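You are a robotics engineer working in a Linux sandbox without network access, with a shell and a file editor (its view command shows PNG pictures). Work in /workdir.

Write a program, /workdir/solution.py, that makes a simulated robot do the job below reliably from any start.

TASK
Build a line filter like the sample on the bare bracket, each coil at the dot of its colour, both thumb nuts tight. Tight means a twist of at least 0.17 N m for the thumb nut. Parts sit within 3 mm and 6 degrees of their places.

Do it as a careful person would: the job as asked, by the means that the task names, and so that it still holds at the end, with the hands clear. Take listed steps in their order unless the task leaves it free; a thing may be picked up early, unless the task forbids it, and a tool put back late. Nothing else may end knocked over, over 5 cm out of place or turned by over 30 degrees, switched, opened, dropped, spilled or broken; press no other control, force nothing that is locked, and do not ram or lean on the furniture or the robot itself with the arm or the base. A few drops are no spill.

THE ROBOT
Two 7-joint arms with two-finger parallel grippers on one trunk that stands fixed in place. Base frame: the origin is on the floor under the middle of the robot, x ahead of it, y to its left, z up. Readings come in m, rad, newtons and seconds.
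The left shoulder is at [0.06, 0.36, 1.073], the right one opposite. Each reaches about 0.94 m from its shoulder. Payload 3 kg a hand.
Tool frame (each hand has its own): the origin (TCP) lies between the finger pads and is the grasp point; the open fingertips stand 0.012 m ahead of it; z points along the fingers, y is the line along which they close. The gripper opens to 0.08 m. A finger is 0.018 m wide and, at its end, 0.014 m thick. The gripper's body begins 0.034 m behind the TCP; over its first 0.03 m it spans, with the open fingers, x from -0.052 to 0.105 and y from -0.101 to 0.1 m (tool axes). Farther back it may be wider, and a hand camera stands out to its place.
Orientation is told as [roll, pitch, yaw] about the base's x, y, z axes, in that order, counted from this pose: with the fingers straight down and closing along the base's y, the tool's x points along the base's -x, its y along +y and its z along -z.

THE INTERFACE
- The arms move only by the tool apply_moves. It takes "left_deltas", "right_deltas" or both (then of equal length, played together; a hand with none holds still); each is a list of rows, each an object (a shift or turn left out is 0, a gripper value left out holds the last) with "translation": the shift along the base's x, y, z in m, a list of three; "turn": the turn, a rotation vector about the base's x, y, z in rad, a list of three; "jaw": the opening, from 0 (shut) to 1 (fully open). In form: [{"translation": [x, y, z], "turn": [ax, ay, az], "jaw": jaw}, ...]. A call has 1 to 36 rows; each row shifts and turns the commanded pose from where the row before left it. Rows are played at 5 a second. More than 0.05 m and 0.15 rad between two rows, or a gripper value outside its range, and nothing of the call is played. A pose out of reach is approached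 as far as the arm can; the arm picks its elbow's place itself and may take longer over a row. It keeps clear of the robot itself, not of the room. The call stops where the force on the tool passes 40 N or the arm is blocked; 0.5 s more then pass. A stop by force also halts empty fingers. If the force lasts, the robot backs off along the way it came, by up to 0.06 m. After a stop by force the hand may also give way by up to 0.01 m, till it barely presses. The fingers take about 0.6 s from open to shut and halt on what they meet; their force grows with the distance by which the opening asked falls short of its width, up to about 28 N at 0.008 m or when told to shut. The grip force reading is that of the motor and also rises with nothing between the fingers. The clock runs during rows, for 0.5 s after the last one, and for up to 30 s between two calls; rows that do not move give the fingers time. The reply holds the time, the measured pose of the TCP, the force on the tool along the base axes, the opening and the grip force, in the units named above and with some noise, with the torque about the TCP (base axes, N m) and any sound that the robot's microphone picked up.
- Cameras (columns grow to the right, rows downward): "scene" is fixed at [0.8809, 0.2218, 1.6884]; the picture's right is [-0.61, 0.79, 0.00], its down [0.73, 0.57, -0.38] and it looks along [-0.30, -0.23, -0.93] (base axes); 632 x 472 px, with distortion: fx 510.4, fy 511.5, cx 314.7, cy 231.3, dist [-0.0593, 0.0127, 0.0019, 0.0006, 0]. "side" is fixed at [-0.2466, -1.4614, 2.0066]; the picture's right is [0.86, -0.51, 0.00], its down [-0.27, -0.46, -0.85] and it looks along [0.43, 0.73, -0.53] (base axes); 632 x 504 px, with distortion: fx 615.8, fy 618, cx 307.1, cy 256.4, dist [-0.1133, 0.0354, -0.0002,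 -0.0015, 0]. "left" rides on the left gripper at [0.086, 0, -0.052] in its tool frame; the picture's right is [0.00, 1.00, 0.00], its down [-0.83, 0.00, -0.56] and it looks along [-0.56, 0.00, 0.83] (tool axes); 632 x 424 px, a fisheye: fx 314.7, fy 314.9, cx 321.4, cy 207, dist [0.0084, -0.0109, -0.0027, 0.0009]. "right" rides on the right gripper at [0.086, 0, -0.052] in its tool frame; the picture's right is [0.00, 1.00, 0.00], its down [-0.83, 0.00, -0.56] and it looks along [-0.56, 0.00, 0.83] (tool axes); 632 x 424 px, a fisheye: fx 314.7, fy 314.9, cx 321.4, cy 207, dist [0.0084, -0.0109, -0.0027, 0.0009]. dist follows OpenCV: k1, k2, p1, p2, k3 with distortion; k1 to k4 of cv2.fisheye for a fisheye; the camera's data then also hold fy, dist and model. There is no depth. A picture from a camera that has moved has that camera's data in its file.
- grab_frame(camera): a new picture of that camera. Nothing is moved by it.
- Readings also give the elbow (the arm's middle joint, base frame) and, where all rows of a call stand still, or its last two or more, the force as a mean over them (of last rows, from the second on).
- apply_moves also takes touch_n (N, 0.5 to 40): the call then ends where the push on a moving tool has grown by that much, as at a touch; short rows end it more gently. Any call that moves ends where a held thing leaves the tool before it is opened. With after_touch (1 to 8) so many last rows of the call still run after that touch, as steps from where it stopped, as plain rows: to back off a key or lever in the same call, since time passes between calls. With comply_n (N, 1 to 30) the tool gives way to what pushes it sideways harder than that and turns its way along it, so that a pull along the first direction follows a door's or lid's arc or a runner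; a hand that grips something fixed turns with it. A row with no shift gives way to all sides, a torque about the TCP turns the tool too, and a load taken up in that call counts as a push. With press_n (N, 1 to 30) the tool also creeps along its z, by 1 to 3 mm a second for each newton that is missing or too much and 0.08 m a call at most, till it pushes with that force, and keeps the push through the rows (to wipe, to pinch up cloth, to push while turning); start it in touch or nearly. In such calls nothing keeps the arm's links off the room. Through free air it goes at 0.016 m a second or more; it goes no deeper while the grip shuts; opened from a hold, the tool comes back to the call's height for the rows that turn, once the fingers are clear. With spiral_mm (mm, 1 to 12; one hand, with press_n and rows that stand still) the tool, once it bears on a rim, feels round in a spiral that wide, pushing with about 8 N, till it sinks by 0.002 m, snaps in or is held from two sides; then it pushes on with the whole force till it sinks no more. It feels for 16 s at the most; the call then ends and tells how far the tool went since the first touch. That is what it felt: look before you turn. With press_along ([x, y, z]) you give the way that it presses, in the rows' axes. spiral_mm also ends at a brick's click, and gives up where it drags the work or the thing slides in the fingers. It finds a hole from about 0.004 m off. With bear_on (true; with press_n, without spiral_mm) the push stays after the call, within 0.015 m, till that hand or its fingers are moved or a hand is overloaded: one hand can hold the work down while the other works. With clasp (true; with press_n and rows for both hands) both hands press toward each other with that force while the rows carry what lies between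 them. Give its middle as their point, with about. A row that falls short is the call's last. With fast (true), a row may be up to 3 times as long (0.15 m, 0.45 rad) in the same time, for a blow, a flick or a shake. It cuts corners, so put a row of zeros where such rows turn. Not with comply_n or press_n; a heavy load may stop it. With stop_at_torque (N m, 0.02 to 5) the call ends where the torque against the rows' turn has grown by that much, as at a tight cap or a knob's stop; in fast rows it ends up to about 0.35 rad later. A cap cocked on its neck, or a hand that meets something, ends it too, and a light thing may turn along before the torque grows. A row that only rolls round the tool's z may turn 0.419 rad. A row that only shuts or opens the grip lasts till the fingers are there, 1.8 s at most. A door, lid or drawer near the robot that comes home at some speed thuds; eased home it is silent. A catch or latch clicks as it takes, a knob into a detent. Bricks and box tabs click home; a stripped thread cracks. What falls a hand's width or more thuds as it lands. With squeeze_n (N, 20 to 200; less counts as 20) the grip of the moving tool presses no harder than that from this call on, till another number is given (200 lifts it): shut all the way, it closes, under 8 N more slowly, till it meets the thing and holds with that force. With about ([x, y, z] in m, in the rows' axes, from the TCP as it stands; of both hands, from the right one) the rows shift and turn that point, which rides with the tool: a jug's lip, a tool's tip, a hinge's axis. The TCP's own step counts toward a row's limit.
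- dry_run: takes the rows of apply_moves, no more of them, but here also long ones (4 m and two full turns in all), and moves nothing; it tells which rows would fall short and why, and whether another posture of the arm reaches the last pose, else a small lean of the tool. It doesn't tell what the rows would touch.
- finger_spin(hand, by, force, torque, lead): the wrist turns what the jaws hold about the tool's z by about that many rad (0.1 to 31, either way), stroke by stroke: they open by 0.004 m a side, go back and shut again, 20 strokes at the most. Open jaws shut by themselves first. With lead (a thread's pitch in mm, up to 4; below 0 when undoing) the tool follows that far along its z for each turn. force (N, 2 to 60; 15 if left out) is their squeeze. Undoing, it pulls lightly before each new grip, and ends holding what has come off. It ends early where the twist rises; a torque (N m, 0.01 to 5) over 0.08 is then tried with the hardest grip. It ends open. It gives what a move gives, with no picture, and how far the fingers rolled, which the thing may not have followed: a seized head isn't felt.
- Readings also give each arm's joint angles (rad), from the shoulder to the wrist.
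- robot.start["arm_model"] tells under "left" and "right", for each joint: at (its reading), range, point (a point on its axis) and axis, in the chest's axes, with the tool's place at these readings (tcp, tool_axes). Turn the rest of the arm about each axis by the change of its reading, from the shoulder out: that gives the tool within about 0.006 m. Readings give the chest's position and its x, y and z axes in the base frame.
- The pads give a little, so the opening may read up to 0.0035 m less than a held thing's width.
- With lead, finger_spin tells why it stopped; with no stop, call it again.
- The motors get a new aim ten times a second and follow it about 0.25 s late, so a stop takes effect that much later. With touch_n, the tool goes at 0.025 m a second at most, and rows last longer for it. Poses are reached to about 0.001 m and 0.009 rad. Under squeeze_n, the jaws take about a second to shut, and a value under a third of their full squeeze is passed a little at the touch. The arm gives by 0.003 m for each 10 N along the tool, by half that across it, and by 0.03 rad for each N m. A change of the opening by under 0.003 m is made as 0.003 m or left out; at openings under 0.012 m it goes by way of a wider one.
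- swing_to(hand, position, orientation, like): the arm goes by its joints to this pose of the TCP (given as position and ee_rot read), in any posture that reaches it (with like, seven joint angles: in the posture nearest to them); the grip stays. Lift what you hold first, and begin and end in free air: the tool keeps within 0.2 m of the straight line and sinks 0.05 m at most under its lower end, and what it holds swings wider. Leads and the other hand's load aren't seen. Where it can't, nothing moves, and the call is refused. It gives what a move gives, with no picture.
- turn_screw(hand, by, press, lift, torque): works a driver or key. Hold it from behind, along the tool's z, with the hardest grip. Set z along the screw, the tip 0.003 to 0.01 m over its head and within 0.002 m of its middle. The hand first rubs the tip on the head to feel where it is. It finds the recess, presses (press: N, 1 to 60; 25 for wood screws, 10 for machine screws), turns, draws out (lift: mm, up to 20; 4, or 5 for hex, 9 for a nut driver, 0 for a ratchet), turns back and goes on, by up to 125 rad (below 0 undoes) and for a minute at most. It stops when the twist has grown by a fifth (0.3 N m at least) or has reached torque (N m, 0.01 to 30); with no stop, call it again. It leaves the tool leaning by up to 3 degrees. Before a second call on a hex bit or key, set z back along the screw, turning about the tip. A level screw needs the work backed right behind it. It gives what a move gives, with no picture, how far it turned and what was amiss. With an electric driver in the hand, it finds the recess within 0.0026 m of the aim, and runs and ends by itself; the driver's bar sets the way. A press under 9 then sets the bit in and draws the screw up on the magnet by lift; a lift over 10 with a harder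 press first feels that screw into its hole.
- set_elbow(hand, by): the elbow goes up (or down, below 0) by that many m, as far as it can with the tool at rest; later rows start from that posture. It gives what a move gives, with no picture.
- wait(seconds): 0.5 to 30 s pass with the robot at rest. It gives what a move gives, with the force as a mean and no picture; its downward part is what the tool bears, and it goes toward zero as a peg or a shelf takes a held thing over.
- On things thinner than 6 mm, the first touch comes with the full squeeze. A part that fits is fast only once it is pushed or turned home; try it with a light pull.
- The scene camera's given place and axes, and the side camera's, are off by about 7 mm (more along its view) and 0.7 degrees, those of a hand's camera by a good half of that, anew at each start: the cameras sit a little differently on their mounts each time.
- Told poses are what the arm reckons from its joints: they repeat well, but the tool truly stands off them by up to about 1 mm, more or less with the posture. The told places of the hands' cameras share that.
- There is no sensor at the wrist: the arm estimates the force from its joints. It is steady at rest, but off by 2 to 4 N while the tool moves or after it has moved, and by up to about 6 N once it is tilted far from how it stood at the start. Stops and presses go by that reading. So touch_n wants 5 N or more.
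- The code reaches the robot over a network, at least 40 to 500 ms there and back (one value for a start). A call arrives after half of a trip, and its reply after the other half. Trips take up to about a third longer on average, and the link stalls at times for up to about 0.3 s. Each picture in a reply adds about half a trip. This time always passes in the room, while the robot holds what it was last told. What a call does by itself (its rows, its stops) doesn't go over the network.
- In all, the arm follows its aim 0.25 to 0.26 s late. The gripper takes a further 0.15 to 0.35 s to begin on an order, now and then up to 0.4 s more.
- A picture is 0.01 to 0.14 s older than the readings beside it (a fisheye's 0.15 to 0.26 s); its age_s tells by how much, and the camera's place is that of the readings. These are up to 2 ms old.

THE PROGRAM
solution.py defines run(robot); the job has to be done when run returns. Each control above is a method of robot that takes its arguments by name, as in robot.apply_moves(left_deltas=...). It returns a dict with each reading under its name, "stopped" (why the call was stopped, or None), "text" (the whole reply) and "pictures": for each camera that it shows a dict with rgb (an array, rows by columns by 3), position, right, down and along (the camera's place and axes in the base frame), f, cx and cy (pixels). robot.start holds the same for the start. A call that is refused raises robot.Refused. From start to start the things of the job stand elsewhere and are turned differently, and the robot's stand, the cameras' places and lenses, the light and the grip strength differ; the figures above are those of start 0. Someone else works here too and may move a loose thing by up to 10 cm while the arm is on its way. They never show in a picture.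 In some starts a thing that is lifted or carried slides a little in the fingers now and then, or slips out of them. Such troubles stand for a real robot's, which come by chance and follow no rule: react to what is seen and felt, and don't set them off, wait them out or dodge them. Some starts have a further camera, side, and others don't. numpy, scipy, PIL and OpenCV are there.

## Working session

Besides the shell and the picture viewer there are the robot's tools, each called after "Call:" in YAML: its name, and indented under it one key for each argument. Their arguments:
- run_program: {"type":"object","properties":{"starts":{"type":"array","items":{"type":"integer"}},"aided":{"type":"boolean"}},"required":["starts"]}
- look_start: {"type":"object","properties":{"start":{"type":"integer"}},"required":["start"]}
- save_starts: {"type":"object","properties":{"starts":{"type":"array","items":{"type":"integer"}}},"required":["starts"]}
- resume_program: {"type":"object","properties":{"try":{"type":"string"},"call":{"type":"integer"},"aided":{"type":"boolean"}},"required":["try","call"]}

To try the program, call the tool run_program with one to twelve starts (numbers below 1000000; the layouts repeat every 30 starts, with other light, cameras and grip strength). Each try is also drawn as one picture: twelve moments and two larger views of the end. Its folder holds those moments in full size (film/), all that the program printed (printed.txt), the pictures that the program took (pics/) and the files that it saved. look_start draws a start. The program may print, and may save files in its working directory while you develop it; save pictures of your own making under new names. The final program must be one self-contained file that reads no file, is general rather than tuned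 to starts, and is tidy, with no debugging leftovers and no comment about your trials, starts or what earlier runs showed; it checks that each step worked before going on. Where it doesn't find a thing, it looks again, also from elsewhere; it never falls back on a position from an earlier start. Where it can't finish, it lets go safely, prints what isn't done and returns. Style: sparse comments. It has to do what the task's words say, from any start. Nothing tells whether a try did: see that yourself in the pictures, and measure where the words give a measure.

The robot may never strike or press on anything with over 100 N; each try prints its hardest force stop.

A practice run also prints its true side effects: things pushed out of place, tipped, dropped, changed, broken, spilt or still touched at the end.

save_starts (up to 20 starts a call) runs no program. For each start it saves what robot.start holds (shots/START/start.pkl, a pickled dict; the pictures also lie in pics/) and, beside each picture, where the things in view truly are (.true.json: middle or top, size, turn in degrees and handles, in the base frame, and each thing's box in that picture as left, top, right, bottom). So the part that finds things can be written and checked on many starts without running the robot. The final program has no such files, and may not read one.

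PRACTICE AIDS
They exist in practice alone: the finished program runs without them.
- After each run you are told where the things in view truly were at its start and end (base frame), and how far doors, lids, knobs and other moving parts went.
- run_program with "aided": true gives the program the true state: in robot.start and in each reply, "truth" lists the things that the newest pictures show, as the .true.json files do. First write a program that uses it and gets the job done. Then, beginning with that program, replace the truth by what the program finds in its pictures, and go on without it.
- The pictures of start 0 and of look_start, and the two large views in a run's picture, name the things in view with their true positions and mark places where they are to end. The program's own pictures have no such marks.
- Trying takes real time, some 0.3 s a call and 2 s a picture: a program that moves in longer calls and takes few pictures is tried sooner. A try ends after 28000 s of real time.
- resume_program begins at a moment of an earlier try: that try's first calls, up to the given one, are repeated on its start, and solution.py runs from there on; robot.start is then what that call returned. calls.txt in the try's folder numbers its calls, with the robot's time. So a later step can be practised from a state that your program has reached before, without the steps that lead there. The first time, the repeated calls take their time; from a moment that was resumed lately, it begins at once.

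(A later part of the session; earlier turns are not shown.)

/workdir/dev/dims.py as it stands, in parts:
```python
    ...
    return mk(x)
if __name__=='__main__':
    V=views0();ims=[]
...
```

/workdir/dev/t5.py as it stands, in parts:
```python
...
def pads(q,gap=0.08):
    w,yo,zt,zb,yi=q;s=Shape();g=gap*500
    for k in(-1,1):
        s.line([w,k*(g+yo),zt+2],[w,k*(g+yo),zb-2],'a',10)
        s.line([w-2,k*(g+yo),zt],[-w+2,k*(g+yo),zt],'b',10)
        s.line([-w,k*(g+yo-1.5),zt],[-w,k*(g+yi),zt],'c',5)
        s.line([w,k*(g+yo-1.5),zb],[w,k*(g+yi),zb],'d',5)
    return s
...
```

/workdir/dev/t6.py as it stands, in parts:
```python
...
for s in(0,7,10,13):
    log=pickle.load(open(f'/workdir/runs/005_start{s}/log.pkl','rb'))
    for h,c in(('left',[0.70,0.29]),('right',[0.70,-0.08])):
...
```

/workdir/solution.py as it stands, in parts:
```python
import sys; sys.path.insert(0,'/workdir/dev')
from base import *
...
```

Call:
run_program:
  starts: [4]

```text
start 4: the program ran to its end; ended at 54 s after 33 calls; force stops 0; side effects: none; picture: runs/006_start4/film.png
truly, at the start (base frame, m): filter bracket middle [0.676, 0.139, 0.81], turned 20.0 degrees; laminated core middle [0.804, 0.094, 0.788], turned 109.0 degrees; laminated yoke middle [0.78, -0.005, 0.767], turned -71.0 degrees; clamp strap middle [0.775, 0.284, 0.764], turned 11.0 degrees; red filter coil middle [0.657, 0.001, 0.78], turned 37.0 degrees; green filter coil middle [0.663, 0.247, 0.78], turned -105.0 degrees; thumb nut middle [0.626, -0.088, 0.766], turned 162.0 degrees; thumb nut middle [0.647, -0.17, 0.766], turned 159.0 degrees; sample filter middle [0.771, -0.152, 0.827], turned -97.0 degrees; flat screwdriver middle [0.983, -0.12, 0.772], turned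 5.0 degrees; mobile phone middle [0.962, -0.306, 0.765], turned -71.0 degrees; hard disk middle [0.95, -0.005, 0.773], turned -84.0 degrees; choke core middle [0.906, 0.203, 0.778], turned -125.0 degrees; copper coil middle [0.902, 0.19, 0.778], turned -125.0 degrees; copper coil middle [0.916, 0.211, 0.778], turned -125.0 degrees; choke core middle [0.915, 0.108, 0.778], turned -70.0 degrees
truly, at the end (base frame, m): filter bracket middle [0.676, 0.139, 0.81], turned 20.0 degrees; laminated core middle [0.804, 0.094, 0.788], turned 109.0 degrees; laminated yoke middle [0.78, -0.005, 0.767], turned -71.0 degrees; clamp strap middle [0.775, 0.284, 0.764], turned 11.0 degrees; red filter coil middle [0.657, 0.001, 0.78], turned 37.0 degrees; green filter coil middle [0.663, 0.247, 0.78], turned -105.0 degrees; thumb nut middle [0.626, -0.088, 0.766], turned 162.0 degrees; thumb nut middle [0.647, -0.17, 0.766], turned 159.0 degrees; sample filter middle [0.771, -0.152, 0.827], turned -97.0 degrees; pliers middle [0.954, 0.322, 0.768], turned -15.0 degrees; thumb screw middle [0.942, 0.6, 0.849], turned -90.0 degrees; choke core middle [0.906, 0.203, 0.778], turned -125.0 degrees; copper coil middle [0.916, 0.211, 0.778], turned -125.0 degrees; copper coil middle [0.902, 0.19, 0.778], turned -125.0 degrees; supply hood middle [1.0, 0.55, 0.804], turned -90.0 degrees; flat screwdriver middle [0.983, -0.12, 0.772], turned 5.0 degrees
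start [ 0.2 -0.1  0.6] [ 2.  3. -2.] [-0.2, -0.9, -0.9]
[0.   0.   0.01] [-0.6  0.5 -0.1] [ 2.  3. -2.] [0.1, 0.2, -0.4]
[0.   0.   0.01] [-0.5  0.3  0.8] [ 2.  3. -2.] [0.8, -0.5, 0.9]
[0.01 0.   0.  ] [0.2 0.4 0.3] [ 2.  3. -2.] [1.0, -0.4, -0.5]
[-0.01  0.    0.  ] [-0.3  0.  -0.2] [ 2.  3. -2.] [1.1, 0.1, -1.4]
[0.   0.01 0.  ] [-0.6  0.5  0.1] [ 2.  3. -2.] [1.0, 1.5, -0.5]
[ 0.   -0.01  0.  ] [0.2 0.2 0.2] [ 2.  3. -2.] [-0.2, 0.5, -0.1]
[0.    0.003 0.   ] [0.  0.4 0.2] [ 2.  3. -2.] [-0.2, 0.8, -0.4]
[ 0.    -0.003  0.   ] [-0.1  0.4  0.3] [ 2.  3. -2.] [0.3, -0.2, -0.3]
down [-0.2  0.4  0.2] [ 2.  3. -2.] [0.3, 0.0, 0.0]
down [-0.1  0.4  0.2] [ 2.  3. -2.] [0.5, -0.4, 0.6]
down [-0.2  0.6  0.2] [ 2.  3. -2.] [0.9, -0.1, 0.7]
down [-0.4  0.3  0.3] [ 2.  3. -2.] [0.8, -0.2, 1.0]
corr [0.3 0.1 0.1] [-1. -6. -1.] [0.4, 0.1, 0.8]
corr [0.5 0.  0.2] [ 2.  3. -2.] [0.3, 0.1, 0.5]
corr [-0.3  0.3  0.3] [-5.  0.  4.] [0.3, -0.3, 0.3]
corr [-0.2  0.  -0.9] [ 1. -5.  4.] [0.0, -0.3, 0.8]
corr [-0.2  0.   0.3] [-2.  7. -5.] [-0.1, -0.5, -0.1]
0.0 30.1 31.0
[0.6606 0.4296 0.7852] [0.1, -0.4, -0.2] 34.0
[0.6608 0.4296 0.7721] [0.6, 0.3, 0.1] stopped in row 9 (left hand): the force on the tool changed by as much as was asked; the commanded pose now lies on the row's line, as far along as the tool got 36.7
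[0.6599 0.4299 0.7731] [0.7, 0.0, -0.7]
[0.6601 0.43   0.7743] [0.8, -0.1, -1.3]
[0.6599 0.4296 0.7751] [0.6, -0.1, -1.7]
[0.6601 0.4298 0.7763] [0.4, 0.1, -1.8]
[0.66   0.4297 0.7771] [0.6, 0.3, -2.1]
[0.6601 0.4297 0.772 ] [-1.9, 0.0, 4.4] None 47.8 ['left_mean force', 'right_mean force', "left joints allow a turn about the tool's z of"]
time_s: 47.8
left_position: [0.6601, 0.4297, 0.772]
left_ee_rot: [0.0, -0.002, 0.302]
left_ft_force: [-1.9, 0.0, 4.4]
left_mean force: [-1.85, 0.12, 4.5]
left_moment: [0.0, 0.19, 0.13]
left_finger_gap
[0.6602 0.4298 0.772 ] [-0.2, 0.4, 2.5]
[0.6602 0.4298 0.772 ] [-0.2, 0.5, 2.7]
[0.6601 0.4297 0.772 ] [0.2, 0.3, 0.1]
```

```bash
cd /workdir
mkdir -p dev/src; cat > dev/build.sh <<'E'
#!/bin/sh
cd /workdir/dev; cat src/*.py > main.py
E
chmod +x dev/build.sh
cat > dev/src/10_geometry.py <<'E'
"""Builds a line filter on the bare bracket: core, coils, yoke, clamp strap, thumb nuts."""
import itertools

import cv2
import numpy as np
from numpy.linalg import inv, norm
from scipy.optimize import least_squares
from scipy.spatial.transform import Rotation

MM = 1e-3
DEG = np.pi / 180
BENCH = 0.76
X, Y, Z = np.eye(3)
DOWN = np.diag([-1.0, 1.0, -1.0])


class Trouble(Exception):
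    """A step did not work."""


# ---------------------------------------------------------------- poses

def pose(p=(0, 0, 0), turn=(0, 0, 0)):
    """A 4 x 4 pose from a place and a rotation matrix or vector."""
    T = np.eye(4)
    T[:3, :3] = turn if np.ndim(turn) == 2 else Rotation.from_rotvec(turn).as_matrix()
    T[:3, 3] = p
    return T


def apply(T, points):
    return np.asarray(points) @ T[:3, :3].T + T[:3, 3]


def shifted(T, by):
    return pose(by) @ T


def rotvec(R):
    return Rotation.from_matrix(R[:3, :3]).as_rotvec()


def wrap(angle, period=2 * np.pi):
    return (angle + period / 2) % period - period / 2


def yaw_of(T):
    return np.arctan2(T[1, 0], T[0, 0])


def tool_axes(heading, lean=(0, 0, 0)):
    """Fingers down, turned by heading about the vertical and then leant over."""
    return (Rotation.from_rotvec(lean) * Rotation.from_rotvec(heading * Z)).as_matrix() @ DOWN


def heading_and_lean(T):
    axis = np.cross(-Z, T[:3, 2])
    lean = axis / max(norm(axis), 1e-9) * np.arccos(np.clip(-T[2, 2], -1, 1))
    return yaw_of(Rotation.from_rotvec(-lean).as_matrix() @ T[:3, :3] @ DOWN), lean


E
cat > dev/src/20_shapes.py <<'E'
# ---------------------------------------------------------------- shapes (drawn in mm)

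def rect(width, depth, x=0.0, y=0.0):
    return np.array([[-1, -1], [1, -1], [1, 1], [-1, 1]]) * [width / 2, depth / 2] + [x, y]


def ring(radius, x=0.0, y=0.0, corners=24):
    a = np.arange(corners) * 2 * np.pi / corners
    return np.stack([x + radius * np.cos(a), y + radius * np.sin(a)], 1)


class Shape:
    """Upright convex prisms, with points sampled along their edges and over their faces."""

    def __init__(self):
        self.solids, self.barrels = [], []
        self.edges = np.zeros((0, 6))
        self.skin = np.zeros((0, 3))
        self.tones = np.zeros(0, str)

    def line(self, a, b, step=2.0):
        a, b = np.array(a, float), np.array(b, float)
        count = max(1, round(norm(b - a) / step))
        points = a + np.outer((np.arange(count) + 0.5) / count, b - a)
        along = np.tile((b - a) / norm(b - a), (count, 1))
        self.edges = np.vstack([self.edges, np.hstack([points * MM, along])])

    def loop(self, outline, z, step=2.0):
        for a, b in zip(outline, np.roll(outline, -1, 0)):
            self.line([*a, z], [*b, z], step)

    def solid(self, outline, z0, z1, tone=''):
        side = np.roll(outline, -1, 0) - outline
        normals = np.stack([side[:, 1], -side[:, 0], 0 * side[:, 0]], 1) / norm(side, axis=1)[:, None]
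        offsets = (normals[:, :2] * outline).sum(1)
        self.solids.append((np.vstack([normals, Z, -Z]), np.r_[offsets, z1, -z0] * MM))

        def spread(lo, hi):
            return np.linspace(lo, hi, int((hi - lo) / 4) + 2)

        rim = np.vstack([a + np.outer(spread(0, norm(d))[:-1], d / norm(d)) for a, d in zip(outline, side)])
        grid = np.array(list(itertools.product(*map(spread, outline.min(0), outline.max(0)))))
        grid = grid[(grid @ normals[:, :2].T < offsets - 1).all(1)]
        layers = [(rim, z) for z in spread(z0, z1)] + [(grid, z0), (grid, z1)]
        skin = np.vstack([np.c_[points, np.full(len(points), z)] for points, z in layers])
        self.skin = np.vstack([self.skin, skin * MM])
        self.tones = np.r_[self.tones, [tone] * len(skin)]

    def prism(self, outline, z0, z1, tone='', step=2.0):
        self.solid(outline, z0, z1, tone)
        self.loop(outline, z0, step)
        self.loop(outline, z1, step)
        for corner in outline:
            self.line([*corner, z0], [*corner, z1], step)

    def barrel(self, radius, x, z0, z1, tone=''):
        self.solid(ring(radius, x), z0, z1, tone)
        self.barrels.append(np.array([radius, x, z0, z1]) * MM)

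    def outline(self, eye):
        """Edge points and directions, with the flanks of round parts as seen from eye."""
        edges = [self.edges]
        for radius, x, z0, z1 in self.barrels:
            toward = np.arctan2(eye[1], eye[0] - x)
            aside = np.arccos(min(radius / np.hypot(eye[0] - x, eye[1]), 1))
            for a in (toward - aside, toward + aside):
                edges += [[x + radius * np.cos(a), radius * np.sin(a), z, *Z]
                          for z in np.arange(z0 + 1.5 * MM, z1 - MM, 2 * MM)]
        return np.vstack(edges)

    def hides(self, points, eye, grow=-0.08 * MM):
        hidden = np.zeros(len(points), bool)
        for normals, offsets in self.solids:
            rate = normals @ (eye - points).T
            at = (offsets[:, None] + grow - normals @ points.T) / np.where(abs(rate) < 1e-12, 1e-12, rate)
            entering = rate < -1e-12
            hidden |= np.where(entering, at, 0).max(0).clip(0) < np.where(entering, 1, at).min(0).clip(None, 1)
        return hidden


SEAT_Z = 16
STUD_X = 51.5
STUD_TOP = 99
LEG_X = 24
DOT_Y = -32.3


def bracket_shape():
    s = Shape()
    s.prism(rect(150, 84), 0, 14, 'board', 4)
    s.solid(rect(124, 32), 14, SEAT_Z)
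    s.loop(rect(124, 32), SEAT_Z, 4)
    s.loop(rect(65, 25), 20, 4)
    for k in (-1, 1):
        s.solid(rect(69, 2, 0, k * 13.5), SEAT_Z, 20)
        s.solid(rect(2, 29, k * 33.5, 0), SEAT_Z, 20)
        s.prism(ring(5.3, k * STUD_X, 0, 6), SEAT_Z, 84, step=5)
        s.barrel(2.5, k * STUD_X, 84, STUD_TOP)
        s.loop(ring(5.8, k * LEG_X, DOT_Y, 16), 14.2)
    return s


def core_shape():
    s = Shape()
    s.solid(rect(62, 22), 0, 14, 'iron')
    s.loop(rect(62, 22), 0)
    s.loop(rect(34, 22), 14)
    for k in (-1, 1):
        s.solid(rect(14, 22, k * LEG_X), 0, 56, 'iron')
        s.loop(rect(14, 22, k * LEG_X), 56)
        for y in (-11, 11):
            s.line([k * 31, y, 0], [k * 31, y, 56])
            s.line([k * 17, y, 14], [k * 17, y, 56])
    return s


def coil_shape(colour):
    s = Shape()
    s.solid(rect(30, 38), 7, 33, colour)
    s.solid(rect(30, 38), 1.5, 38.5)
    for z0, z1, face in ((0, 1.5, 0), (38.5, 40, 40)):
        s.solid(rect(32, 40), z0, z1)
        s.loop(rect(14.7, 22.6), face, 1.2)
        for k in (-1, 1):
            s.line([k * 16, -17, face], [k * 16, 17, face])
            s.line([-13, k * 20, face], [13, k * 20, face])
    return s


def yoke_shape():
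    s = Shape()
    s.prism(rect(62, 22), 0, 14, 'iron')
    return s


def strap_shape():
    s = Shape()
    s.solid(rect(122, 29), 6, 9, 'steel')
    s.loop(rect(122, 29), 9, 3)
    for k in (-1, 1):
        s.solid(rect(72, 2, 0, k * 13.5), 0, 6, 'steel')
        s.line([-36, k * 14.5, 0], [36, k * 14.5, 0], 4)
        s.loop(ring(3, k * STUD_X, 0, 20), 9)
    return s


def nut_shape():
    s = Shape()
    s.barrel(12, 0, 4.5, 13, 'brass')
    s.solid(ring(6), 0, 4.5, 'brass')
    s.loop(ring(12, corners=36), 4.5)
    s.loop(ring(12, corners=36), 13)
    s.loop(ring(2.2, corners=16), 13)
    return s


def finger_shape(gap):
    s = Shape()
    for k in (-1, 1):
        s.solid(rect(20, 15, 0, k * (gap / MM / 2 + 7.5)), -7, 11)
        s.solid(rect(22, 27, 0, k * (gap / MM / 2 + 13.5)), -37, -7)
    return s


def pad_shape(gap):
    """The sharp edges of the black finger pads."""
    s = Shape()
    for k in (-1, 1):
        y = k * gap / MM / 2
        s.line([9, y + k * 9.3, -3.4], [9, y + k * 9.3, 7.3], 1)
        s.line([7, y + k * 9.0, -5.4], [-7, y + k * 9.0, -5.4], 1.4)
        s.line([-9, y + k * 7.5, -5.6], [-9, y + k * 3.5, -5.6], 0.8)
        s.line([9, y + k * 7.5, 9.3], [9, y + k * 3.5, 9.3], 0.8)
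    return s


E
cat > dev/src/30_vision.py <<'E'
# ---------------------------------------------------------------- pictures

CAMERA = pose([0.0863, 0, -0.052], Rotation.from_euler('ZYX', [np.pi / 2, 0, -0.5967]).as_matrix())


class View:
    """A fisheye picture from a hand, with that hand's pose and opening."""

    def __init__(self, picture, tcp, gap, mount):
        self.rgb = picture['rgb']
        self.focal = np.array([picture['f'], picture['fy']])
        self.centre = np.array([picture['cx'], picture['cy']])
        self.lens = np.r_[picture['dist'][::-1], 1]
        axes = np.array([picture['right'], picture['down'], picture['along']]).T
        self.tool = pose(tcp, Rotation.from_matrix(axes).as_matrix() @ CAMERA[:3, :3].T)
        self.gap = gap
        self.fingers = finger_shape(gap)
        self.fields = {}
        self.set_mount(mount)

    def set_mount(self, mount):
        camera = self.tool @ CAMERA @ pose(mount[:3], mount[3:6])
        self.eye, self.axes = camera[:3, 3], camera[:3, :3]

    def project(self, points):
        q = (points - self.eye) @ self.axes
        r = np.hypot(q[..., 0], q[..., 1]) + 1e-12
        angle = np.arctan2(r, q[..., 2])
        bent = angle * np.polyval(self.lens, np.minimum(angle * angle, 2.2))
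        return q[..., :2] * (bent / r)[..., None] * self.focal + self.centre

    def on_level(self, pixels, z):
        d = (pixels - self.centre) / self.focal
        angle = r = norm(d, axis=-1) + 1e-12
        for _ in range(4):
            angle = r / np.polyval(self.lens, angle * angle)
        ray = np.c_[d * (np.sin(angle) / r)[:, None], np.cos(angle)] @ self.axes.T
        return self.eye + ray * ((z - self.eye[2]) / ray[:, 2])[:, None]

    def inside(self, pixels):
        u, v = pixels[..., 0], pixels[..., 1]
        rows, columns = self.rgb.shape[:2]
        return ((u > 4) & (u < columns - 5) & (v > 4) & (v < rows - 40)
                & (norm(pixels - self.centre, axis=-1) < 310))

    def sees(self, points, others=()):
        """Which points are in the picture and not behind the fingers or other things."""
        seen = self.inside(self.project(points))
        for shape, T in [(self.fingers, self.tool), *others]:
            back = inv(T)
            seen[seen] = ~shape.hides(apply(back, points[seen]), apply(back, self.eye), 0.2 * MM)
        return seen

    def edges(self, shape, T, others=()):
        """The edge points of a shape in view, with their pixels and their directions there."""
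        eye = apply(inv(T), self.eye)
        edges = shape.outline(eye)
        edges = edges[~shape.hides(edges[:, :3], eye)]
        edges = edges[self.sees(apply(T, edges[:, :3]), others)]
        points = apply(T, edges[:, :3])
        pixels = self.project(points)
        along = self.project(points + 0.1 * MM * edges[:, 3:] @ T[:3, :3].T) - pixels
        return points, pixels, along / (norm(along, axis=1)[:, None] + 1e-12)

    def field(self, blur):
        if blur not in self.fields:
            self.fields[blur] = cv2.GaussianBlur(edge_field(self.rgb), (0, 0), blur)
        return self.fields[blur]

    def support(self, pixels, along, blur):
        """How strongly the picture shows an edge of that direction at each pixel."""
        field = self.field(blur)
        u = np.rint(pixels[..., 0]).astype(int).clip(0, field.shape[1] - 1)
        v = np.rint(pixels[..., 1]).astype(int).clip(0, field.shape[0] - 1)
        found = field[v, u]
        return (found[..., 0] * (along[:, 1] ** 2 - along[:, 0] ** 2)
                - found[..., 1] * 2 * along[:, 0] * along[:, 1])

    def nearest_edges(self, pixels, along, within):
        """For each pixel: the normal, the offset of the picture's edge along it, a weight, the bright side."""
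        normal = np.stack([-along[:, 1], along[:, 0]], 1)
        steps = np.arange(-np.ceil(2.5 * within) - 1, np.ceil(2.5 * within) + 1.1, 0.5)
        image = cv2.GaussianBlur(self.rgb.astype(np.float32), (0, 0), 0.6)
        profile = sum(sample(image, pixels[:, None] + k * along[:, None] + steps[:, None] * normal[:, None])
                      for k in (-1.2, 0, 1.2)) / 3
        slope = profile[:, 2:] - profile[:, :-2]
        rise = norm(slope, axis=2)
        low, mid, high = rise[:, :-2], rise[:, 1:-1], rise[:, 2:]
        merit = ((mid > low) & (mid >= high)) * np.sqrt(mid) * np.exp(-0.5 * (steps[2:-2] / within) ** 2)
        best = np.arange(len(pixels)), merit.argmax(1)
        low, mid, high = low[best], mid[best], high[best]
        offset = steps[2:-2][best[1]] + 0.5 * np.clip((low - high) / (2 * (low + high - 2 * mid) - 1e-9), -1, 1)
        weight = np.clip((mid - 3) / 15, 0, 1) * (merit.max(1) > 0)
        return normal, offset, weight, np.sign(slope[:, 1:-1][best].sum(1))


def sample(image, pixels, how=cv2.INTER_CUBIC):
    return cv2.remap(image, pixels.astype(np.float32), None, how, borderMode=cv2.BORDER_REPLICATE)


def edge_field(rgb):
    """Edge strength from 0 to 1, as a vector at twice the angle of the gradient."""
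    image = cv2.GaussianBlur(np.log(rgb.astype(np.float32) + 60), (0, 0), 0.8)
    gx, gy = (cv2.Sobel(image, -1, k, 1 - k, scale=1 / 8) for k in (1, 0))
    xx, yy, xy = (gx * gx).sum(2), (gy * gy).sum(2), (gx * gy).sum(2)
    return np.dstack([xx - yy, 2 * xy]) / (xx + yy + 0.035 ** 2)[..., None]


def edge_score(views, shape, T, others=()):
    """Mean support for the shape's edges at this pose, and how many edge points were in view."""
    found = np.concatenate([view.support(*view.edges(shape, T, others)[1:], 0.6) for view in views])
    return (float(found.mean()) if len(found) else 0.0), len(found)


def pixel_rates(view, points, pixels, frame):
    """Pixel shifts for the three shifts and three turns of the frame."""
    axes = frame[:3, :3].T
    moves = [np.broadcast_to(a, points.shape) for a in axes] + [np.cross(a, points - frame[:3, 3]) for a in axes]
    return np.stack([(view.project(points + 1e-5 * m) - pixels) / 1e-5 for m in moves], 2)


def nudged(T, frame, by):
    return frame @ pose(by[:3], by[3:]) @ inv(frame) @ T


def search(views, shape, T, frame, span, others=()):
    """The pose with the best edge support within span (three shifts, three turns of the frame)."""
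    span = np.array(span, float)
    for _ in range(5):
        seen = [(view, *view.edges(shape, T, others)) for view in views]
        seen = [(view, pixels, along, pixel_rates(view, points, pixels, frame))
                for view, points, pixels, along in seen if len(points)]
        if not seen:
            break
        speed = np.sqrt((np.concatenate([s[3] for s in seen]) ** 2).sum(1).mean(0)) + 1e-9
        stride = max(1.0, (speed * span).max() / 8)
        counts = np.ceil(speed * span / stride).astype(int)
        trials = np.array(list(itertools.product(*[np.arange(-n, n + 1) for n in counts]))) * span / counts.clip(1)
        blur = max(1.0, round(0.7 * stride))
        score = sum(view.support(pixels + np.einsum('nuk,tk->tnu', rates, trials, optimize=True), along, blur).sum(1)
                    for view, pixels, along, rates in seen)
        best = trials[score.argmax()]
        T = nudged(T, frame, best)
        frame = shifted(frame, frame[:3, :3] @ best[:3])
        if stride <= 1:
            break
        span = np.minimum(span, 2.5 * stride / speed) * 0.9
    return T


def refine(views, shape, T, frame, spread, others=()):
    """Least-squares fit to the pictures' edges; spread is how far the pose may be off along the frame's axes."""
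    spread = np.r_[spread, 0.25]
    x = np.zeros(7)
    for within in (2.0, 1.4, 1.0, 1.0):
        rates, offsets, weights = [], [], []
        for view in views:
            points, pixels, along = view.edges(shape, nudged(T, frame, (x * spread)[:6]), others)
            if len(points):
                normal, offset, weight, bright = view.nearest_edges(pixels, along, within)
                moves = np.einsum('nu,nuk->nk', normal, pixel_rates(view, points, pixels, frame))
                rates.append(np.c_[moves, bright] * spread)
                offsets.append(offset - bright * x[6] * spread[6])
                weights.append(weight)
        if not rates:
            break
        rates, offsets, weights = np.vstack(rates), np.hstack(offsets), np.hstack(weights)
        step = np.zeros(7)
        for _ in range(8):
            w = weights / (1 + ((offsets - rates @ step) / (0.7 * within)) ** 2) ** 2
            step = np.linalg.solve(rates.T @ (rates * w[:, None]) + np.eye(7), rates.T @ (w * offsets) - x)
        x += step
    return nudged(T, frame, (x * spread)[:6])


# ---------------------------------------------------------------- the camera's place on its hand

def level_grid(corner, size, step, z):
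    x, y = (c + step * np.arange(int(s / step)) for c, s in zip(corner, size))
    return np.stack([*np.meshgrid(x, y, indexing='ij'), np.full((len(x), len(y)), z)], -1)


def bench_matches(views, middle, step, slack):
    """Pixel pairs that show the same spot of the bench's grain, for each pair of views."""
    grid = level_grid(np.subtract(middle, 0.19), (0.38, 0.38), step, BENCH)
    half, maps = round(0.013 / step), []
    for view in views:
        pixels = view.project(grid)
        grey = sample(view.rgb.astype(np.float32).mean(2), pixels)
        usable = view.inside(pixels) & (pixels[..., 1] < 295)
        usable &= (grey > 0.6 * np.percentile(grey[usable], 75)) & (grey < 253)
        grey = np.log(np.maximum(grey, 5))
        maps.append((cv2.GaussianBlur(grey, (0, 0), 1) - cv2.GaussianBlur(grey, (0, 0), 5),
                     cv2.erode(usable.astype(np.uint8), np.ones((2 * half + 5,) * 2))))
    pairs, wide = [], half + slack
    for a, b in itertools.combinations(range(len(views)), 2):
        here, there = [], []
        for i, j in itertools.product(range(wide, len(grid) - wide, half + 2), repeat=2):
            if not (maps[a][1][i, j] and maps[b][1][i, j]):
                continue
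            r = cv2.matchTemplate(maps[b][0][i - wide:i + wide + 1, j - wide:j + wide + 1],
                                  maps[a][0][i - half:i + half + 1, j - half:j + half + 1], cv2.TM_CCOEFF_NORMED)
            _, peak, _, (n, m) = cv2.minMaxLoc(r)
            if peak > 0.55 and 0 < min(m, n) and max(m, n) < 2 * slack:
                fine = [(lo - hi) / (2 * (lo + hi - 2 * peak) - 1e-9)
                        for lo, hi in ((r[m - 1, n], r[m + 1, n]), (r[m, n - 1], r[m, n + 1]))]
                here.append(grid[i, j])
                there.append(grid[i, j] + step * np.array([m + fine[0] - slack, n + fine[1] - slack, 0]))
        if len(here) > 5:
            pairs.append((views[a], views[a].project(np.array(here)), views[b], views[b].project(np.array(there))))
    return pairs


def calibrate(views, portrait, middle):
    """The mount's error and the bench's height, from the bench's grain and the pads in portrait."""
    def misfit(x, pairs, pads=None):
        for view in (*views, portrait):
            view.set_mount(x)
        errors = [x / [0.01, 0.01, 0.01, 0.02, 0.02, 0.02, 0.002]]
        for a, here, b, there in pairs:
            apart = a.on_level(here, BENCH + x[6]) - b.on_level(there, BENCH + x[6])
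            errors.append(apart[:, :2].ravel() / MM * min(1, np.sqrt(8 / len(here))))
        if pads:
            points, found, normal, weight = pads
            errors.append(((portrait.project(points) - found) * normal).sum(1) * weight * 1.5)
        return np.concatenate(errors)

    def solve(x, *args):
        x = least_squares(misfit, x, loss='cauchy', f_scale=0.5, x_scale=MM, args=args).x
        misfit(x, *args)
        return x

    x = solve(np.zeros(7), bench_matches(views, middle, 1.0 * MM, 26))
    pairs = bench_matches(views, middle, 0.7 * MM, 10)
    shape = pad_shape(portrait.gap)
    portrait.fingers = Shape()
    guess = search([portrait], shape, portrait.tool, pose(portrait.tool[:3, 3], portrait.axes),
                   [6 * MM, 6 * MM, 12 * MM, 0, 0, 0])
    x[:3] -= (guess - portrait.tool)[:3, 3] @ portrait.axes
    misfit(x, pairs)
    for within in (2.5, 1.5, 1.0):
        points, pixels, along = portrait.edges(shape, portrait.tool)
        normal, offset, weight, _ = portrait.nearest_edges(pixels, along, within)
        x = solve(x, pairs, (points, pixels + normal * offset[:, None], normal, weight))
    good = len(pairs) >= 2 and edge_score([portrait], shape, portrait.tool)[0] > 0.5
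    return x[:6], BENCH + x[6], good


E
dev/build.sh; cat > dev/t7.py <<'E'
import sys,pickle,copy,time; sys.path.insert(0,'/workdir/dev')
from main import *
np.set_printoptions(suppress=True,linewidth=170)
def load(s,h,idx):
    log=pickle.load(open(f'/workdir/runs/005_start{s}/log.pkl','rb'));E=[e for e in log if e['hand']==h]
    return [View(E[i]['pic'],E[i]['read'][h+'_position'],0.08,np.zeros(6)) for i in idx]
if __name__=='__main__':
  out={}
  for s in(0,2,7,10,13,22):
    for h,c in(('left',[0.70,0.29]),('right',[0.70,-0.08])):
        res=[]
        for idx in(range(8),(0,2,3,7)):
            V=load(s,h,idx);m=copy.copy(V[0]);m.fields={};m.rgb=np.median([v.rgb for v in V],0).astype(np.uint8)
            t=time.time();x,z,g=calibrate(V,m,c);res.append(np.r_[x,z-BENCH]*1e3)
            if len(V)==8:
                out[s,h]=x,z
                P,uv,al=m.edges(pad_shape(.08),m.tool);n,off,w,b=m.nearest_edges(uv,al,1);q=apply(inv(m.tool),P)*1e3
                e=off*b;grp=np.where(q[:,2]>9,3,np.where(q[:,0]<-8.9,2,np.where(q[:,0]>8.9,0,1)));ee=[np.median(e[grp==k]) for k in range(4)]
        print(s,h,res[0].round(1),(res[1]-res[0]).round(1),g,np.round(ee,2),round(edge_score([m],pad_shape(.08),m.tool)[0],2),round(time.time()-t,1))
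  pickle.dump(out,open('/workdir/dev/mounts3.pkl','wb'))
E
python3 dev/t7.py
```

```text
0 left [ 0.6 -2.4  6.  -1.8 -4.   0.5  0. ] [-0.   0.4  0.2  1.2  0.4 -2.2  0.7] True [ 0.71 -0.01 -0.13  0.76] 0.97 1.5
0 right [-2.5  4.8  6.9  4.8  5.2  1.4  0.2] [-0.2 -0.1 -0.1 -0.1  0.8 -1.7 -1.1] True [-0.06 -0.2   0.53 -0.76] 0.96 1.0
2 left [ 3.5 -1.4 -6.9 -2.9 10.1  5.3  0.2] [-0.1  0.1  0.1  0.1  0.4 -0.6  0.4] True [ 0.29 -0.19  0.24 -0.09] 0.97 1.0
2 right [ 1.6 -1.2 -6.3 -1.9  5.2  9.  -0.5] [-0.1  0.3  0.2  0.7  0.5  1.8  0.6] True [ 0.77 -0.13  0.09  0.03] 0.92 1.4
7 left [ -3.7  -2.   -5.9 -15.3   3.7   6.6   0.4] [ 0.1  0.2  0.4  0.2 -0.1 -0.4  1.2] True [0.79 0.04 0.22 0.17] 0.97 1.5
7 right [-1.3 -4.7 -3.1 -3.2  4.2 -2.6  0.1] [-0.1  0.1 -0.1  0.6  0.4 -0.3  0.1] True [ 0.05 -0.36  0.11  0.01] 0.97 1.2
10 left [-5.3 -2.6  4.6 -6.9  2.1  5.1  0.8] [ 0.   0.2  0.3 -1.2  0.7 -3.1  4.1] True [0.67 0.09 0.09 0.46] 0.97 1.5
10 right [-2.9 -0.6 -1.2  1.  -0.8 -5.2 -0.5] [ 0.1  0.2  0.3  0.3 -0.4 -0.3  1.9] True [ 0.71 -0.04  0.16  0.08] 0.96 1.0
13 left [-0.8 -2.2 -9.   0.9  1.8 -2.2 -1.2] [-0.4  0.4 -0.1  1.9  2.  -1.2 -1.2] True [ 0.24 -0.62 -0.34  0.19] 0.97 1.1
13 right [ 1.4 -2.8 -3.1 -8.4  5.4  2.2 -0.3] [ 0.1  0.2  0.3  0.1 -0.4 -0.4  2.8] True [ 0.6   0.04  0.15 -0.03] 0.95 0.9
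22 left [ 1.6  2.2 -2.2  1.8  5.7  1.2 -1.1] [-0.1  0.2  0.1  0.9 -0.1 -1.6  0.6] True [ 0.49 -0.22  0.   -0.06] 0.98 1.1
22 right [2.  4.1 6.3 5.4 3.4 2.7 0.3] [ 0.  -0.1 -0.  -0.1 -0.6 -0.9 -0.2] True [ 0.04 -0.07  0.11 -0.42] 0.98 1.0
```

```bash
cd /workdir; sed -i 's/s.line(\[9, y + k \* 9.3, -3.4\], \[9, y + k \* 9.3, 7.3\], 1)/s.line([9, y + k * 9.42, -3.4], [9, y + k * 9.42, 7.3], 1)/' dev/src/20_shapes.py
cat > dev/src/40_hand.py <<'E'
# ---------------------------------------------------------------- the hands

OPEN = 0.08
ARM_LENGTH = 0.719


def gripper_boxes(gap):
    """Middles and half sizes, in the tool frame, of pads, shanks, body, rear box, stalk, camera and wrist."""
    g = gap / MM / 2
    spans = [[(-9.5, 9.5), sorted((k * g, k * (g + 14.5))), (-7, 12)] for k in (-1, 1)]
    spans += [[(-10.5, 10.5), sorted((k * (g + 6), k * (g + out))), z]
              for k in (-1, 1) for out, z in ((21, (-16, -7)), (27, (-36, -16)))]
    spans += [[(-24, 24), (-102, 102), (-105, -34)], [(-53, 32), (-19, 19), (-105, -45)],
              [(24, 80), (-9, 9), (-100, -62)], [(72, 107), (-18, 18), (-85, -49)],
              [(-55, 55), (-55, 55), (-260, -105)]]
    spans = np.array(spans, float) * MM
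    return spans.mean(2), (spans[..., 1] - spans[..., 0]) / 2


def lowest_point(T, gap):
    middles, halves = gripper_boxes(gap)
    return apply(T, middles)[:, 2] - halves @ abs(T[2, :3])


def clearance(T, gap, points, first_box=0):
    """The distance from the gripper at T to the nearest of the points, 0.03 at the most."""
    local = apply(inv(T), points)
    local = local[(abs(local[:, :2]) < 0.14).all(1) & (local[:, 2] < 0.045)]
    nearest = 0.03
    for middle, half in list(zip(*gripper_boxes(gap)))[first_box:]:
        nearest = min(nearest, norm((abs(local - middle) - half).clip(0), axis=1).min(initial=1))
    return nearest


class Hand:
    def __init__(self, robot, side):
        self.robot, self.side = robot, side
        self.sign = 1 if side == 'left' else -1
        self.shoulder = np.add(robot.start['chest position'], robot.start['arm_model'][side]['point'][0])
        self.rest = pose([0.42, 0.5 * self.sign, 1.03], DOWN)
        self.mount, self.bench = np.zeros(6), BENCH
        self.aim = None
        self.read(robot.start)

    def read(self, reply):
        turn = Rotation.from_euler('xyz', reply[self.side + '_ee_rot']).as_matrix() @ DOWN
        self.T = pose(reply[self.side + '_position'], turn)
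        self.gap = reply[self.side + '_finger_gap']
        self.force = np.array(reply[self.side + '_ft_force'])
        if self.aim is None or not self.is_at(self.aim, 1.0 * MM, 0.012):
            self.aim = self.T
        return reply

    def is_at(self, T, near=3 * MM, angle=0.03):
        return norm(self.T[:3, 3] - T[:3, 3]) < near and norm(rotvec(self.T @ inv(T))) < angle

    def wrist_middle(self, T):
        """The heading at which the last joint stands in the middle of its range."""
        reach = T[:3, 3] - 0.207 * T[:3, 2] - self.shoulder
        return np.arctan2(reach[1], reach[0]) - self.sign * np.pi / 4

    def spare(self, T):
        """How much arm length (m) and wrist turn (rad) is left over at this pose."""
        reach = T[:3, 3] - 0.207 * T[:3, 2] - self.shoulder
        along = reach @ T[:3, 2]
        length = np.hypot(along, norm(reach - along * T[:3, 2]) - 0.088)
        return ARM_LENGTH - length, 2.86 - abs(wrap(heading_and_lean(T)[0] - self.wrist_middle(T)))

    def reaches(self, T):
        length, turn = self.spare(T)
        return length > 4 * MM and turn > 0.25

    def between(self, start, end, stride=0.045):
        """Poses from start to end that turn the wrist the way its range allows."""
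        (h0, lean0), (h1, lean1) = heading_and_lean(start), heading_and_lean(end)
        if abs(wrap(h1 - h0)) < 0.2:
            h1 = h0 + wrap(h1 - h0)
        else:
            h0, h1 = (m + wrap(h - m) for h, m in ((h0, self.wrist_middle(start)), (h1, self.wrist_middle(end))))
        way = end[:3, 3] - start[:3, 3]
        count = int(max(norm(way) / stride, (abs(h1 - h0) + norm(lean1 - lean0)) / 0.14)) + 1
        return [pose(start[:3, 3] + t * way, tool_axes(h0 + t * (h1 - h0), lean0 + t * (lean1 - lean0)))
                for t in np.arange(1, count + 1) / count]

    def rows(self, poses):
        rows = [{'translation': (b - a)[:3, 3].tolist(), 'turn': rotvec(b @ inv(a)).tolist()}
                for a, b in zip([self.aim, *poses], poses)]
        self.aim = poses[-1]
        return rows

    def play(self, rows, **options):
        for first in range(0, len(rows), 36):
            reply = self.robot.apply_moves(**{self.side + '_deltas': rows[first:first + 36]}, **options)
            if reply['stopped']:
                break
        return self.read(reply)['stopped']

    def move(self, *stations, stride=0.045, jaw=None, **options):
        """Goes through the stations; returns why it was stopped, or None."""
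        poses = [T for a, b in zip([self.aim, *stations], stations) for T in self.between(a, b, stride)]
        rows = self.rows(poses)
        if jaw is not None:
            rows[0]['jaw'] = min(jaw / OPEN, 1.0)
        return self.play(rows, **options)

    def set_jaw(self, gap, **options):
        self.play([{'jaw': min(gap / OPEN, 1.0)}], **options)

    def settle(self, T, points, near):
        """Nudges the hand until points that ride with it (tool frame) lie level within near of where T has them."""
        for attempt in range(8):
            errors = apply(T, points) - apply(self.T, points)
            if norm(errors[:, :2], axis=1).max() < near * (1 + attempt / 7):
                break
            turn = rotvec(T @ inv(self.T))
            turn *= 0.7 * (abs(turn) > [0.007, 0.007, 0.003])
            shift = 0.7 * errors.mean(0) - np.cross(turn, self.T[:3, :3] @ np.mean(points, 0))
            hop = (2 * MM * Z).tolist()
            self.play([{'translation': hop, 'turn': turn.tolist()}, {'translation': (shift - hop).tolist()}])
        self.aim = T

    def look(self):
        self.read(self.robot.wait(seconds=0.5))
        picture = self.robot.grab_frame(camera=self.side)['pictures'][self.side]
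        return View(picture, self.T[:3, 3], self.gap, self.mount)


def camera_on(target, distance, heading, pitch):
    """The tool pose that has the target in the middle of the picture."""
    camera = pose(turn=tool_axes(heading, pitch * np.array([-np.sin(heading), np.cos(heading), 0]))) @ CAMERA
    return pose(np.array(target) - distance * camera[:3, 2], camera[:3, :3]) @ inv(CAMERA)


E
cat > dev/src/25_things.py <<'E'
def sample_shape():
    s = bracket_shape()
    s.solid(rect(62, 22), SEAT_Z, 86)
    for x in (-LEG_X, LEG_X):
        s.solid(rect(32, 40, x), 30, 70)
    s.solid(rect(122, 29), 86, 89)
    s.loop(rect(80, 29), 89, 4)
    for x in (-STUD_X, STUD_X):
        s.barrel(12, x, 93.5, 102, 'brass')
        s.loop(ring(12, x), 102)
    s.solid(rect(82, 14, 0, 31), 14, 135)
    return s


class Thing:
    """A shape with its pose, and the ways to grip it as (point, closing direction, width) in mm."""

    def __init__(self, name, shape, grips=()):
        self.name, self.shape = name, shape
        self.grips = [(np.array(p) * MM, np.array(axis, float), width * MM) for p, axis, width in grips]
        self.T = None

    def cloud(self, T=None):
        return apply(self.T if T is None else T, self.shape.skin)


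def make_things():
    coil_grips = [((0, 0, 35), Y, 40), ((0, 0, 35), X, 32)]
    nut_grips = [((0, 0, 14), (np.cos(a), np.sin(a), 0), 24) for a in np.arange(0, 180, 15) * DEG]
    things = [
        Thing('sample', sample_shape()),
        Thing('bracket', bracket_shape()),
        Thing('core', core_shape(), [((-LEG_X, 0, 52), Y, 22), ((LEG_X, 0, 52), Y, 22), ((0, 0, 50), X, 62)]),
        Thing('red coil', coil_shape('red'), coil_grips),
        Thing('green coil', coil_shape('green'), coil_grips),
        Thing('yoke', yoke_shape(), [((x, 0, 14), Y, 22) for x in (0, -18, 18)] + [((0, 0, 14), X, 62)]),
        Thing('strap', strap_shape(), [((x, 0, 13), Y, 29) for x in (0, -26, 26)]),
        Thing('first nut', nut_shape(), nut_grips),
        Thing('second nut', nut_shape(), nut_grips)]
    return {thing.name: thing for thing in things}


E
cat > dev/src/50_plan.py <<'E'
# ---------------------------------------------------------------- choosing a grip

class Grip:
    """A hand's hold on a thing: the tool's pose in the thing's frame."""

    def __init__(self, hand, tool, width, cost):
        self.hand, self.tool, self.width, self.cost = hand, tool, width, cost
        self.opening = min(width + 12 * MM, OPEN)


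def room_cost(hand, T, gap, obstacles, rise):
    """How cramped the hand is at T and on the way down to it; infinite where it does not fit."""
    above = shifted(T, rise * Z)
    if not (hand.reaches(T) and hand.reaches(above)):
        return np.inf
    low = lowest_point(T, gap) - BENCH
    if low[:2].min() < 0.9 * MM or low[2:].min() < 7 * MM:
        return np.inf
    room = min(clearance(shifted(T, t * Z), gap, obstacles) for t in (0, 0.025, 0.05))
    if room < 3 * MM:
        return np.inf
    length, turn = hand.spare(T)
    return max(0, 1 - room / 0.015) * 2 + max(0, 1 - length / 0.03) + max(0, 1 - turn / 0.8)


def pick_grips(thing, T, hands, obstacles, leans=range(-50, 51, 10)):
    """The grips that can take the thing from pose T, best first."""
    grips = []
    for (point, axis, width), side, lean in itertools.product(thing.grips, (1, -1), leans):
        closing = side * T[:3, :3] @ axis
        if abs(closing[2]) > 0.2:
            continue
        tool = pose(apply(T, point), tool_axes(np.arctan2(-closing[0], closing[1]), lean * DEG * closing))
        tool[2, 3] += max(0, BENCH + 1.5 * MM - lowest_point(tool, width)[:2].min())
        if clearance(tool, width + 12 * MM, thing.cloud(T), 2) < 3 * MM:
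            continue
        for hand in hands:
            grip = Grip(hand, inv(T) @ tool, width, abs(lean) / 10 + norm(point[:2]) / 0.03)
            grip.cost += room_cost(hand, tool, grip.opening, obstacles, 0.03)
            if np.isfinite(grip.cost):
                grips.append(grip)
    return sorted(grips, key=lambda grip: grip.cost)


E
dev/build.sh; cat > dev/truth.py <<'E'
import pickle,json,glob,sys
sys.path.insert(0,'/workdir/dev')
from main import *
np.set_printoptions(suppress=True,linewidth=170)
NAMES={'filter bracket':'bracket','laminated core':'core','laminated yoke':'yoke','clamp strap':'strap','red filter coil':'red coil','green filter coil':'green coil','sample filter':'sample'}
def from_truth(lst):
    out={};nuts=[]
    for t in lst:
        T=pose([*t['centre'][:2],BENCH],[0,0,t['yaw']*DEG])
        if t['name']=='thumb nut':
            if all(norm(T[:3,3]-n[:3,3])>.005 for n in nuts): nuts.append(T)
        elif t['name'] in NAMES: out[NAMES[t['name']]]=T
    out.update(zip(('first nut','second nut'),nuts));return out
def layout(s):
    lst=[t for f in glob.glob(f'/workdir/shots/{s%30}/pics/*.true.json') for t in json.load(open(f))['things']]
    out=from_truth(lst)
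    extra={10:(.86,-.235,-90),22:(.887,-.117,-109),12:(.86,-.135,-90),15:(.81,-.085,-90),17:(.86,-.035,-90)}
    if 'sample' not in out and s%30 in extra: x,y,a=extra[s%30];out['sample']=pose([x,y,BENCH],[0,0,a*DEG])
    return out
class Fake:
    def __init__(s,n): s.start=pickle.load(open(f'/workdir/shots/{n}/start.pkl','rb'))
E
cat > dev/t8.py <<'E'
from truth import *
import time
r=Fake(0);H=[Hand(r,'left'),Hand(r,'right')]
W=make_things()
for s in range(30):
    L=layout(s);t=time.time()
    for n,th in W.items(): th.T=L.get(n)
    B=W['bracket'].T;line=[]
    for n,p in(('core',(0,0,16)),('red coil',(-24,0,30)),('green coil',(24,0,30)),('yoke',(0,0,72)),('strap',(0,0,80)),('first nut',(-51.5,0,89)),('second nut',(51.5,0,89))):
        th=W[n];obs=np.vstack([o.cloud() for o in W.values() if o is not th and o.T is not None])
        G=pick_grips(th,th.T,H,obs);best=(np.inf,)
        for g in G:
            if g.cost>best[0]: break
            if 'nut' in n and g.tool[2,2]>-.99: continue
            for a in (np.arange(12)*np.pi/6 if 'nut' in n else (0,np.pi)):
                P=B@pose(np.array(p)*MM,[0,0,a]);c=g.cost+room_cost(g.hand,P@g.tool,g.width+.006,obs[obs[:,2]>0] if n=='core' or 'coil' in n else obs[(obs[:,2]>P[2,3]+.003)&(norm(obs[:,:2]-P[:2,3],axis=1)>.01)],.04)
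                if c<best[0]: best=(c,g.hand.side[0].upper(),round(np.degrees(np.arccos(-g.tool[2,2].clip(-1,1)))))
        line.append(f'{best[1]}{best[2]:02d}:{best[0]:.1f}' if len(best)>1 else (f'stage{G[0].hand.side[0]}{G[0].cost:.0f}' if G else 'NOPICK '))
        th.T=B@pose(np.array(p)*MM)
    print(s,*line,'' if 'sample' in L else 'nosample',round(time.time()-t,1))
E
cd dev; python3 t8.py
```

```text
0 L00:2.4 R10:2.2 L10:1.9 L00:0.0 L00:3.9 L00:0.0 L00:0.4  5.0
1 L00:2.4 L10:2.4 L10:2.3 L00:1.0 L00:1.1 L00:0.0 L00:0.0  6.6
2 L00:2.4 R10:1.9 L10:1.9 L00:0.5 L00:2.0 L00:0.0 L00:0.0  6.4
3 L00:2.4 L10:1.9 L10:3.4 L00:0.0 L00:1.1 L00:0.0 L00:0.0  5.6
4 L00:2.4 L10:1.9 L10:1.9 L00:1.4 L00:1.1 R00:0.0 L00:0.7  6.4
5 L00:2.4 L10:1.9 L10:2.4 L20:4.1 L00:1.2 L00:0.0 R00:0.0  7.7
6 L00:2.4 L10:1.9 L20:3.6 L10:2.2 NOPICK  L00:0.0 R00:0.0  4.2
7 L00:2.4 stager0 L20:3.6 R00:0.0 L10:5.1 R00:0.1 L00:0.0  5.7
8 L00:2.4 L10:2.3 L20:3.6 L10:2.2 NOPICK  L00:0.0 L00:0.1  4.6
9 L00:2.4 stager0 L10:2.3 stager0 L00:1.1 R00:0.0 L00:0.0  5.9
10 L00:2.6 R20:4.0 L20:3.6 R00:1.1 L00:1.7 stager0 NOPICK   2.6
11 L00:2.4 L10:1.9 stagel0 L20:4.1 L00:1.1 L00:2.2 L00:0.0  5.8
12 L00:2.4 L10:2.4 L20:3.6 stagel3 NOPICK  stager0 R00:0.3  4.0
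13 NOPICK  L10:2.1 L10:1.9 R20:3.7 L10:5.2 L00:0.0 stager0  3.7
14 L00:2.5 L20:4.5 L10:2.3 L00:0.6 L00:1.1 L00:0.0 L00:0.0  6.4
15 L00:2.4 L10:1.9 L20:3.6 L00:0.0 L00:3.0 L00:0.0 L00:0.0  5.7
16 stager4 R10:2.8 L10:1.9 R00:0.0 L00:2.9 L00:0.0 stager0  5.5
17 L00:2.4 L10:1.9 stagel0 L00:0.2 NOPICK  L00:0.0 L00:0.0  5.0
18 L00:2.9 L10:1.9 stagel0 R00:0.4 L00:1.5 R00:0.0 L00:0.0  6.8
19 L00:2.4 L10:2.8 stagel0 R10:2.5 L00:2.4 L00:0.8 R00:0.0  5.4
20 L00:2.4 L10:2.0 stagel0 R00:0.1 NOPICK  L00:0.0 R00:0.0  5.9
21 R00:3.0 L10:1.9 L20:3.6 stager3 L00:1.1 R00:0.0 R00:0.3  6.1
22 L00:2.4 stager1 L10:1.9 R00:0.7 NOPICK  R00:0.0 stager0  4.6
23 L00:2.4 L10:2.3 stagel0 stager0 L40:8.8 L00:0.0 R00:1.0  5.3
24 L00:2.4 R20:3.6 L20:3.7 L10:1.7 L00:1.1 R00:0.0 R00:0.0  5.0
25 L00:2.4 L10:3.7 L10:1.9 L00:0.6 NOPICK  R00:0.2 stager0  4.2
26 L00:2.4 L10:2.2 L10:2.7 L00:0.6 R20:4.8 L00:0.0 stagel2  6.2
27 L00:2.4 L10:1.9 L10:1.9 NOPICK  L00:1.1 R00:0.0 stager0  6.2
28 L00:2.4 L20:5.0 L20:3.6 L00:0.6 L20:4.8 L00:0.0 L00:0.0  7.2
29 R00:2.4 R20:3.6 L20:3.6 R00:0.0 L00:1.2 R00:0.0 R00:0.0 nosample 3.6
```

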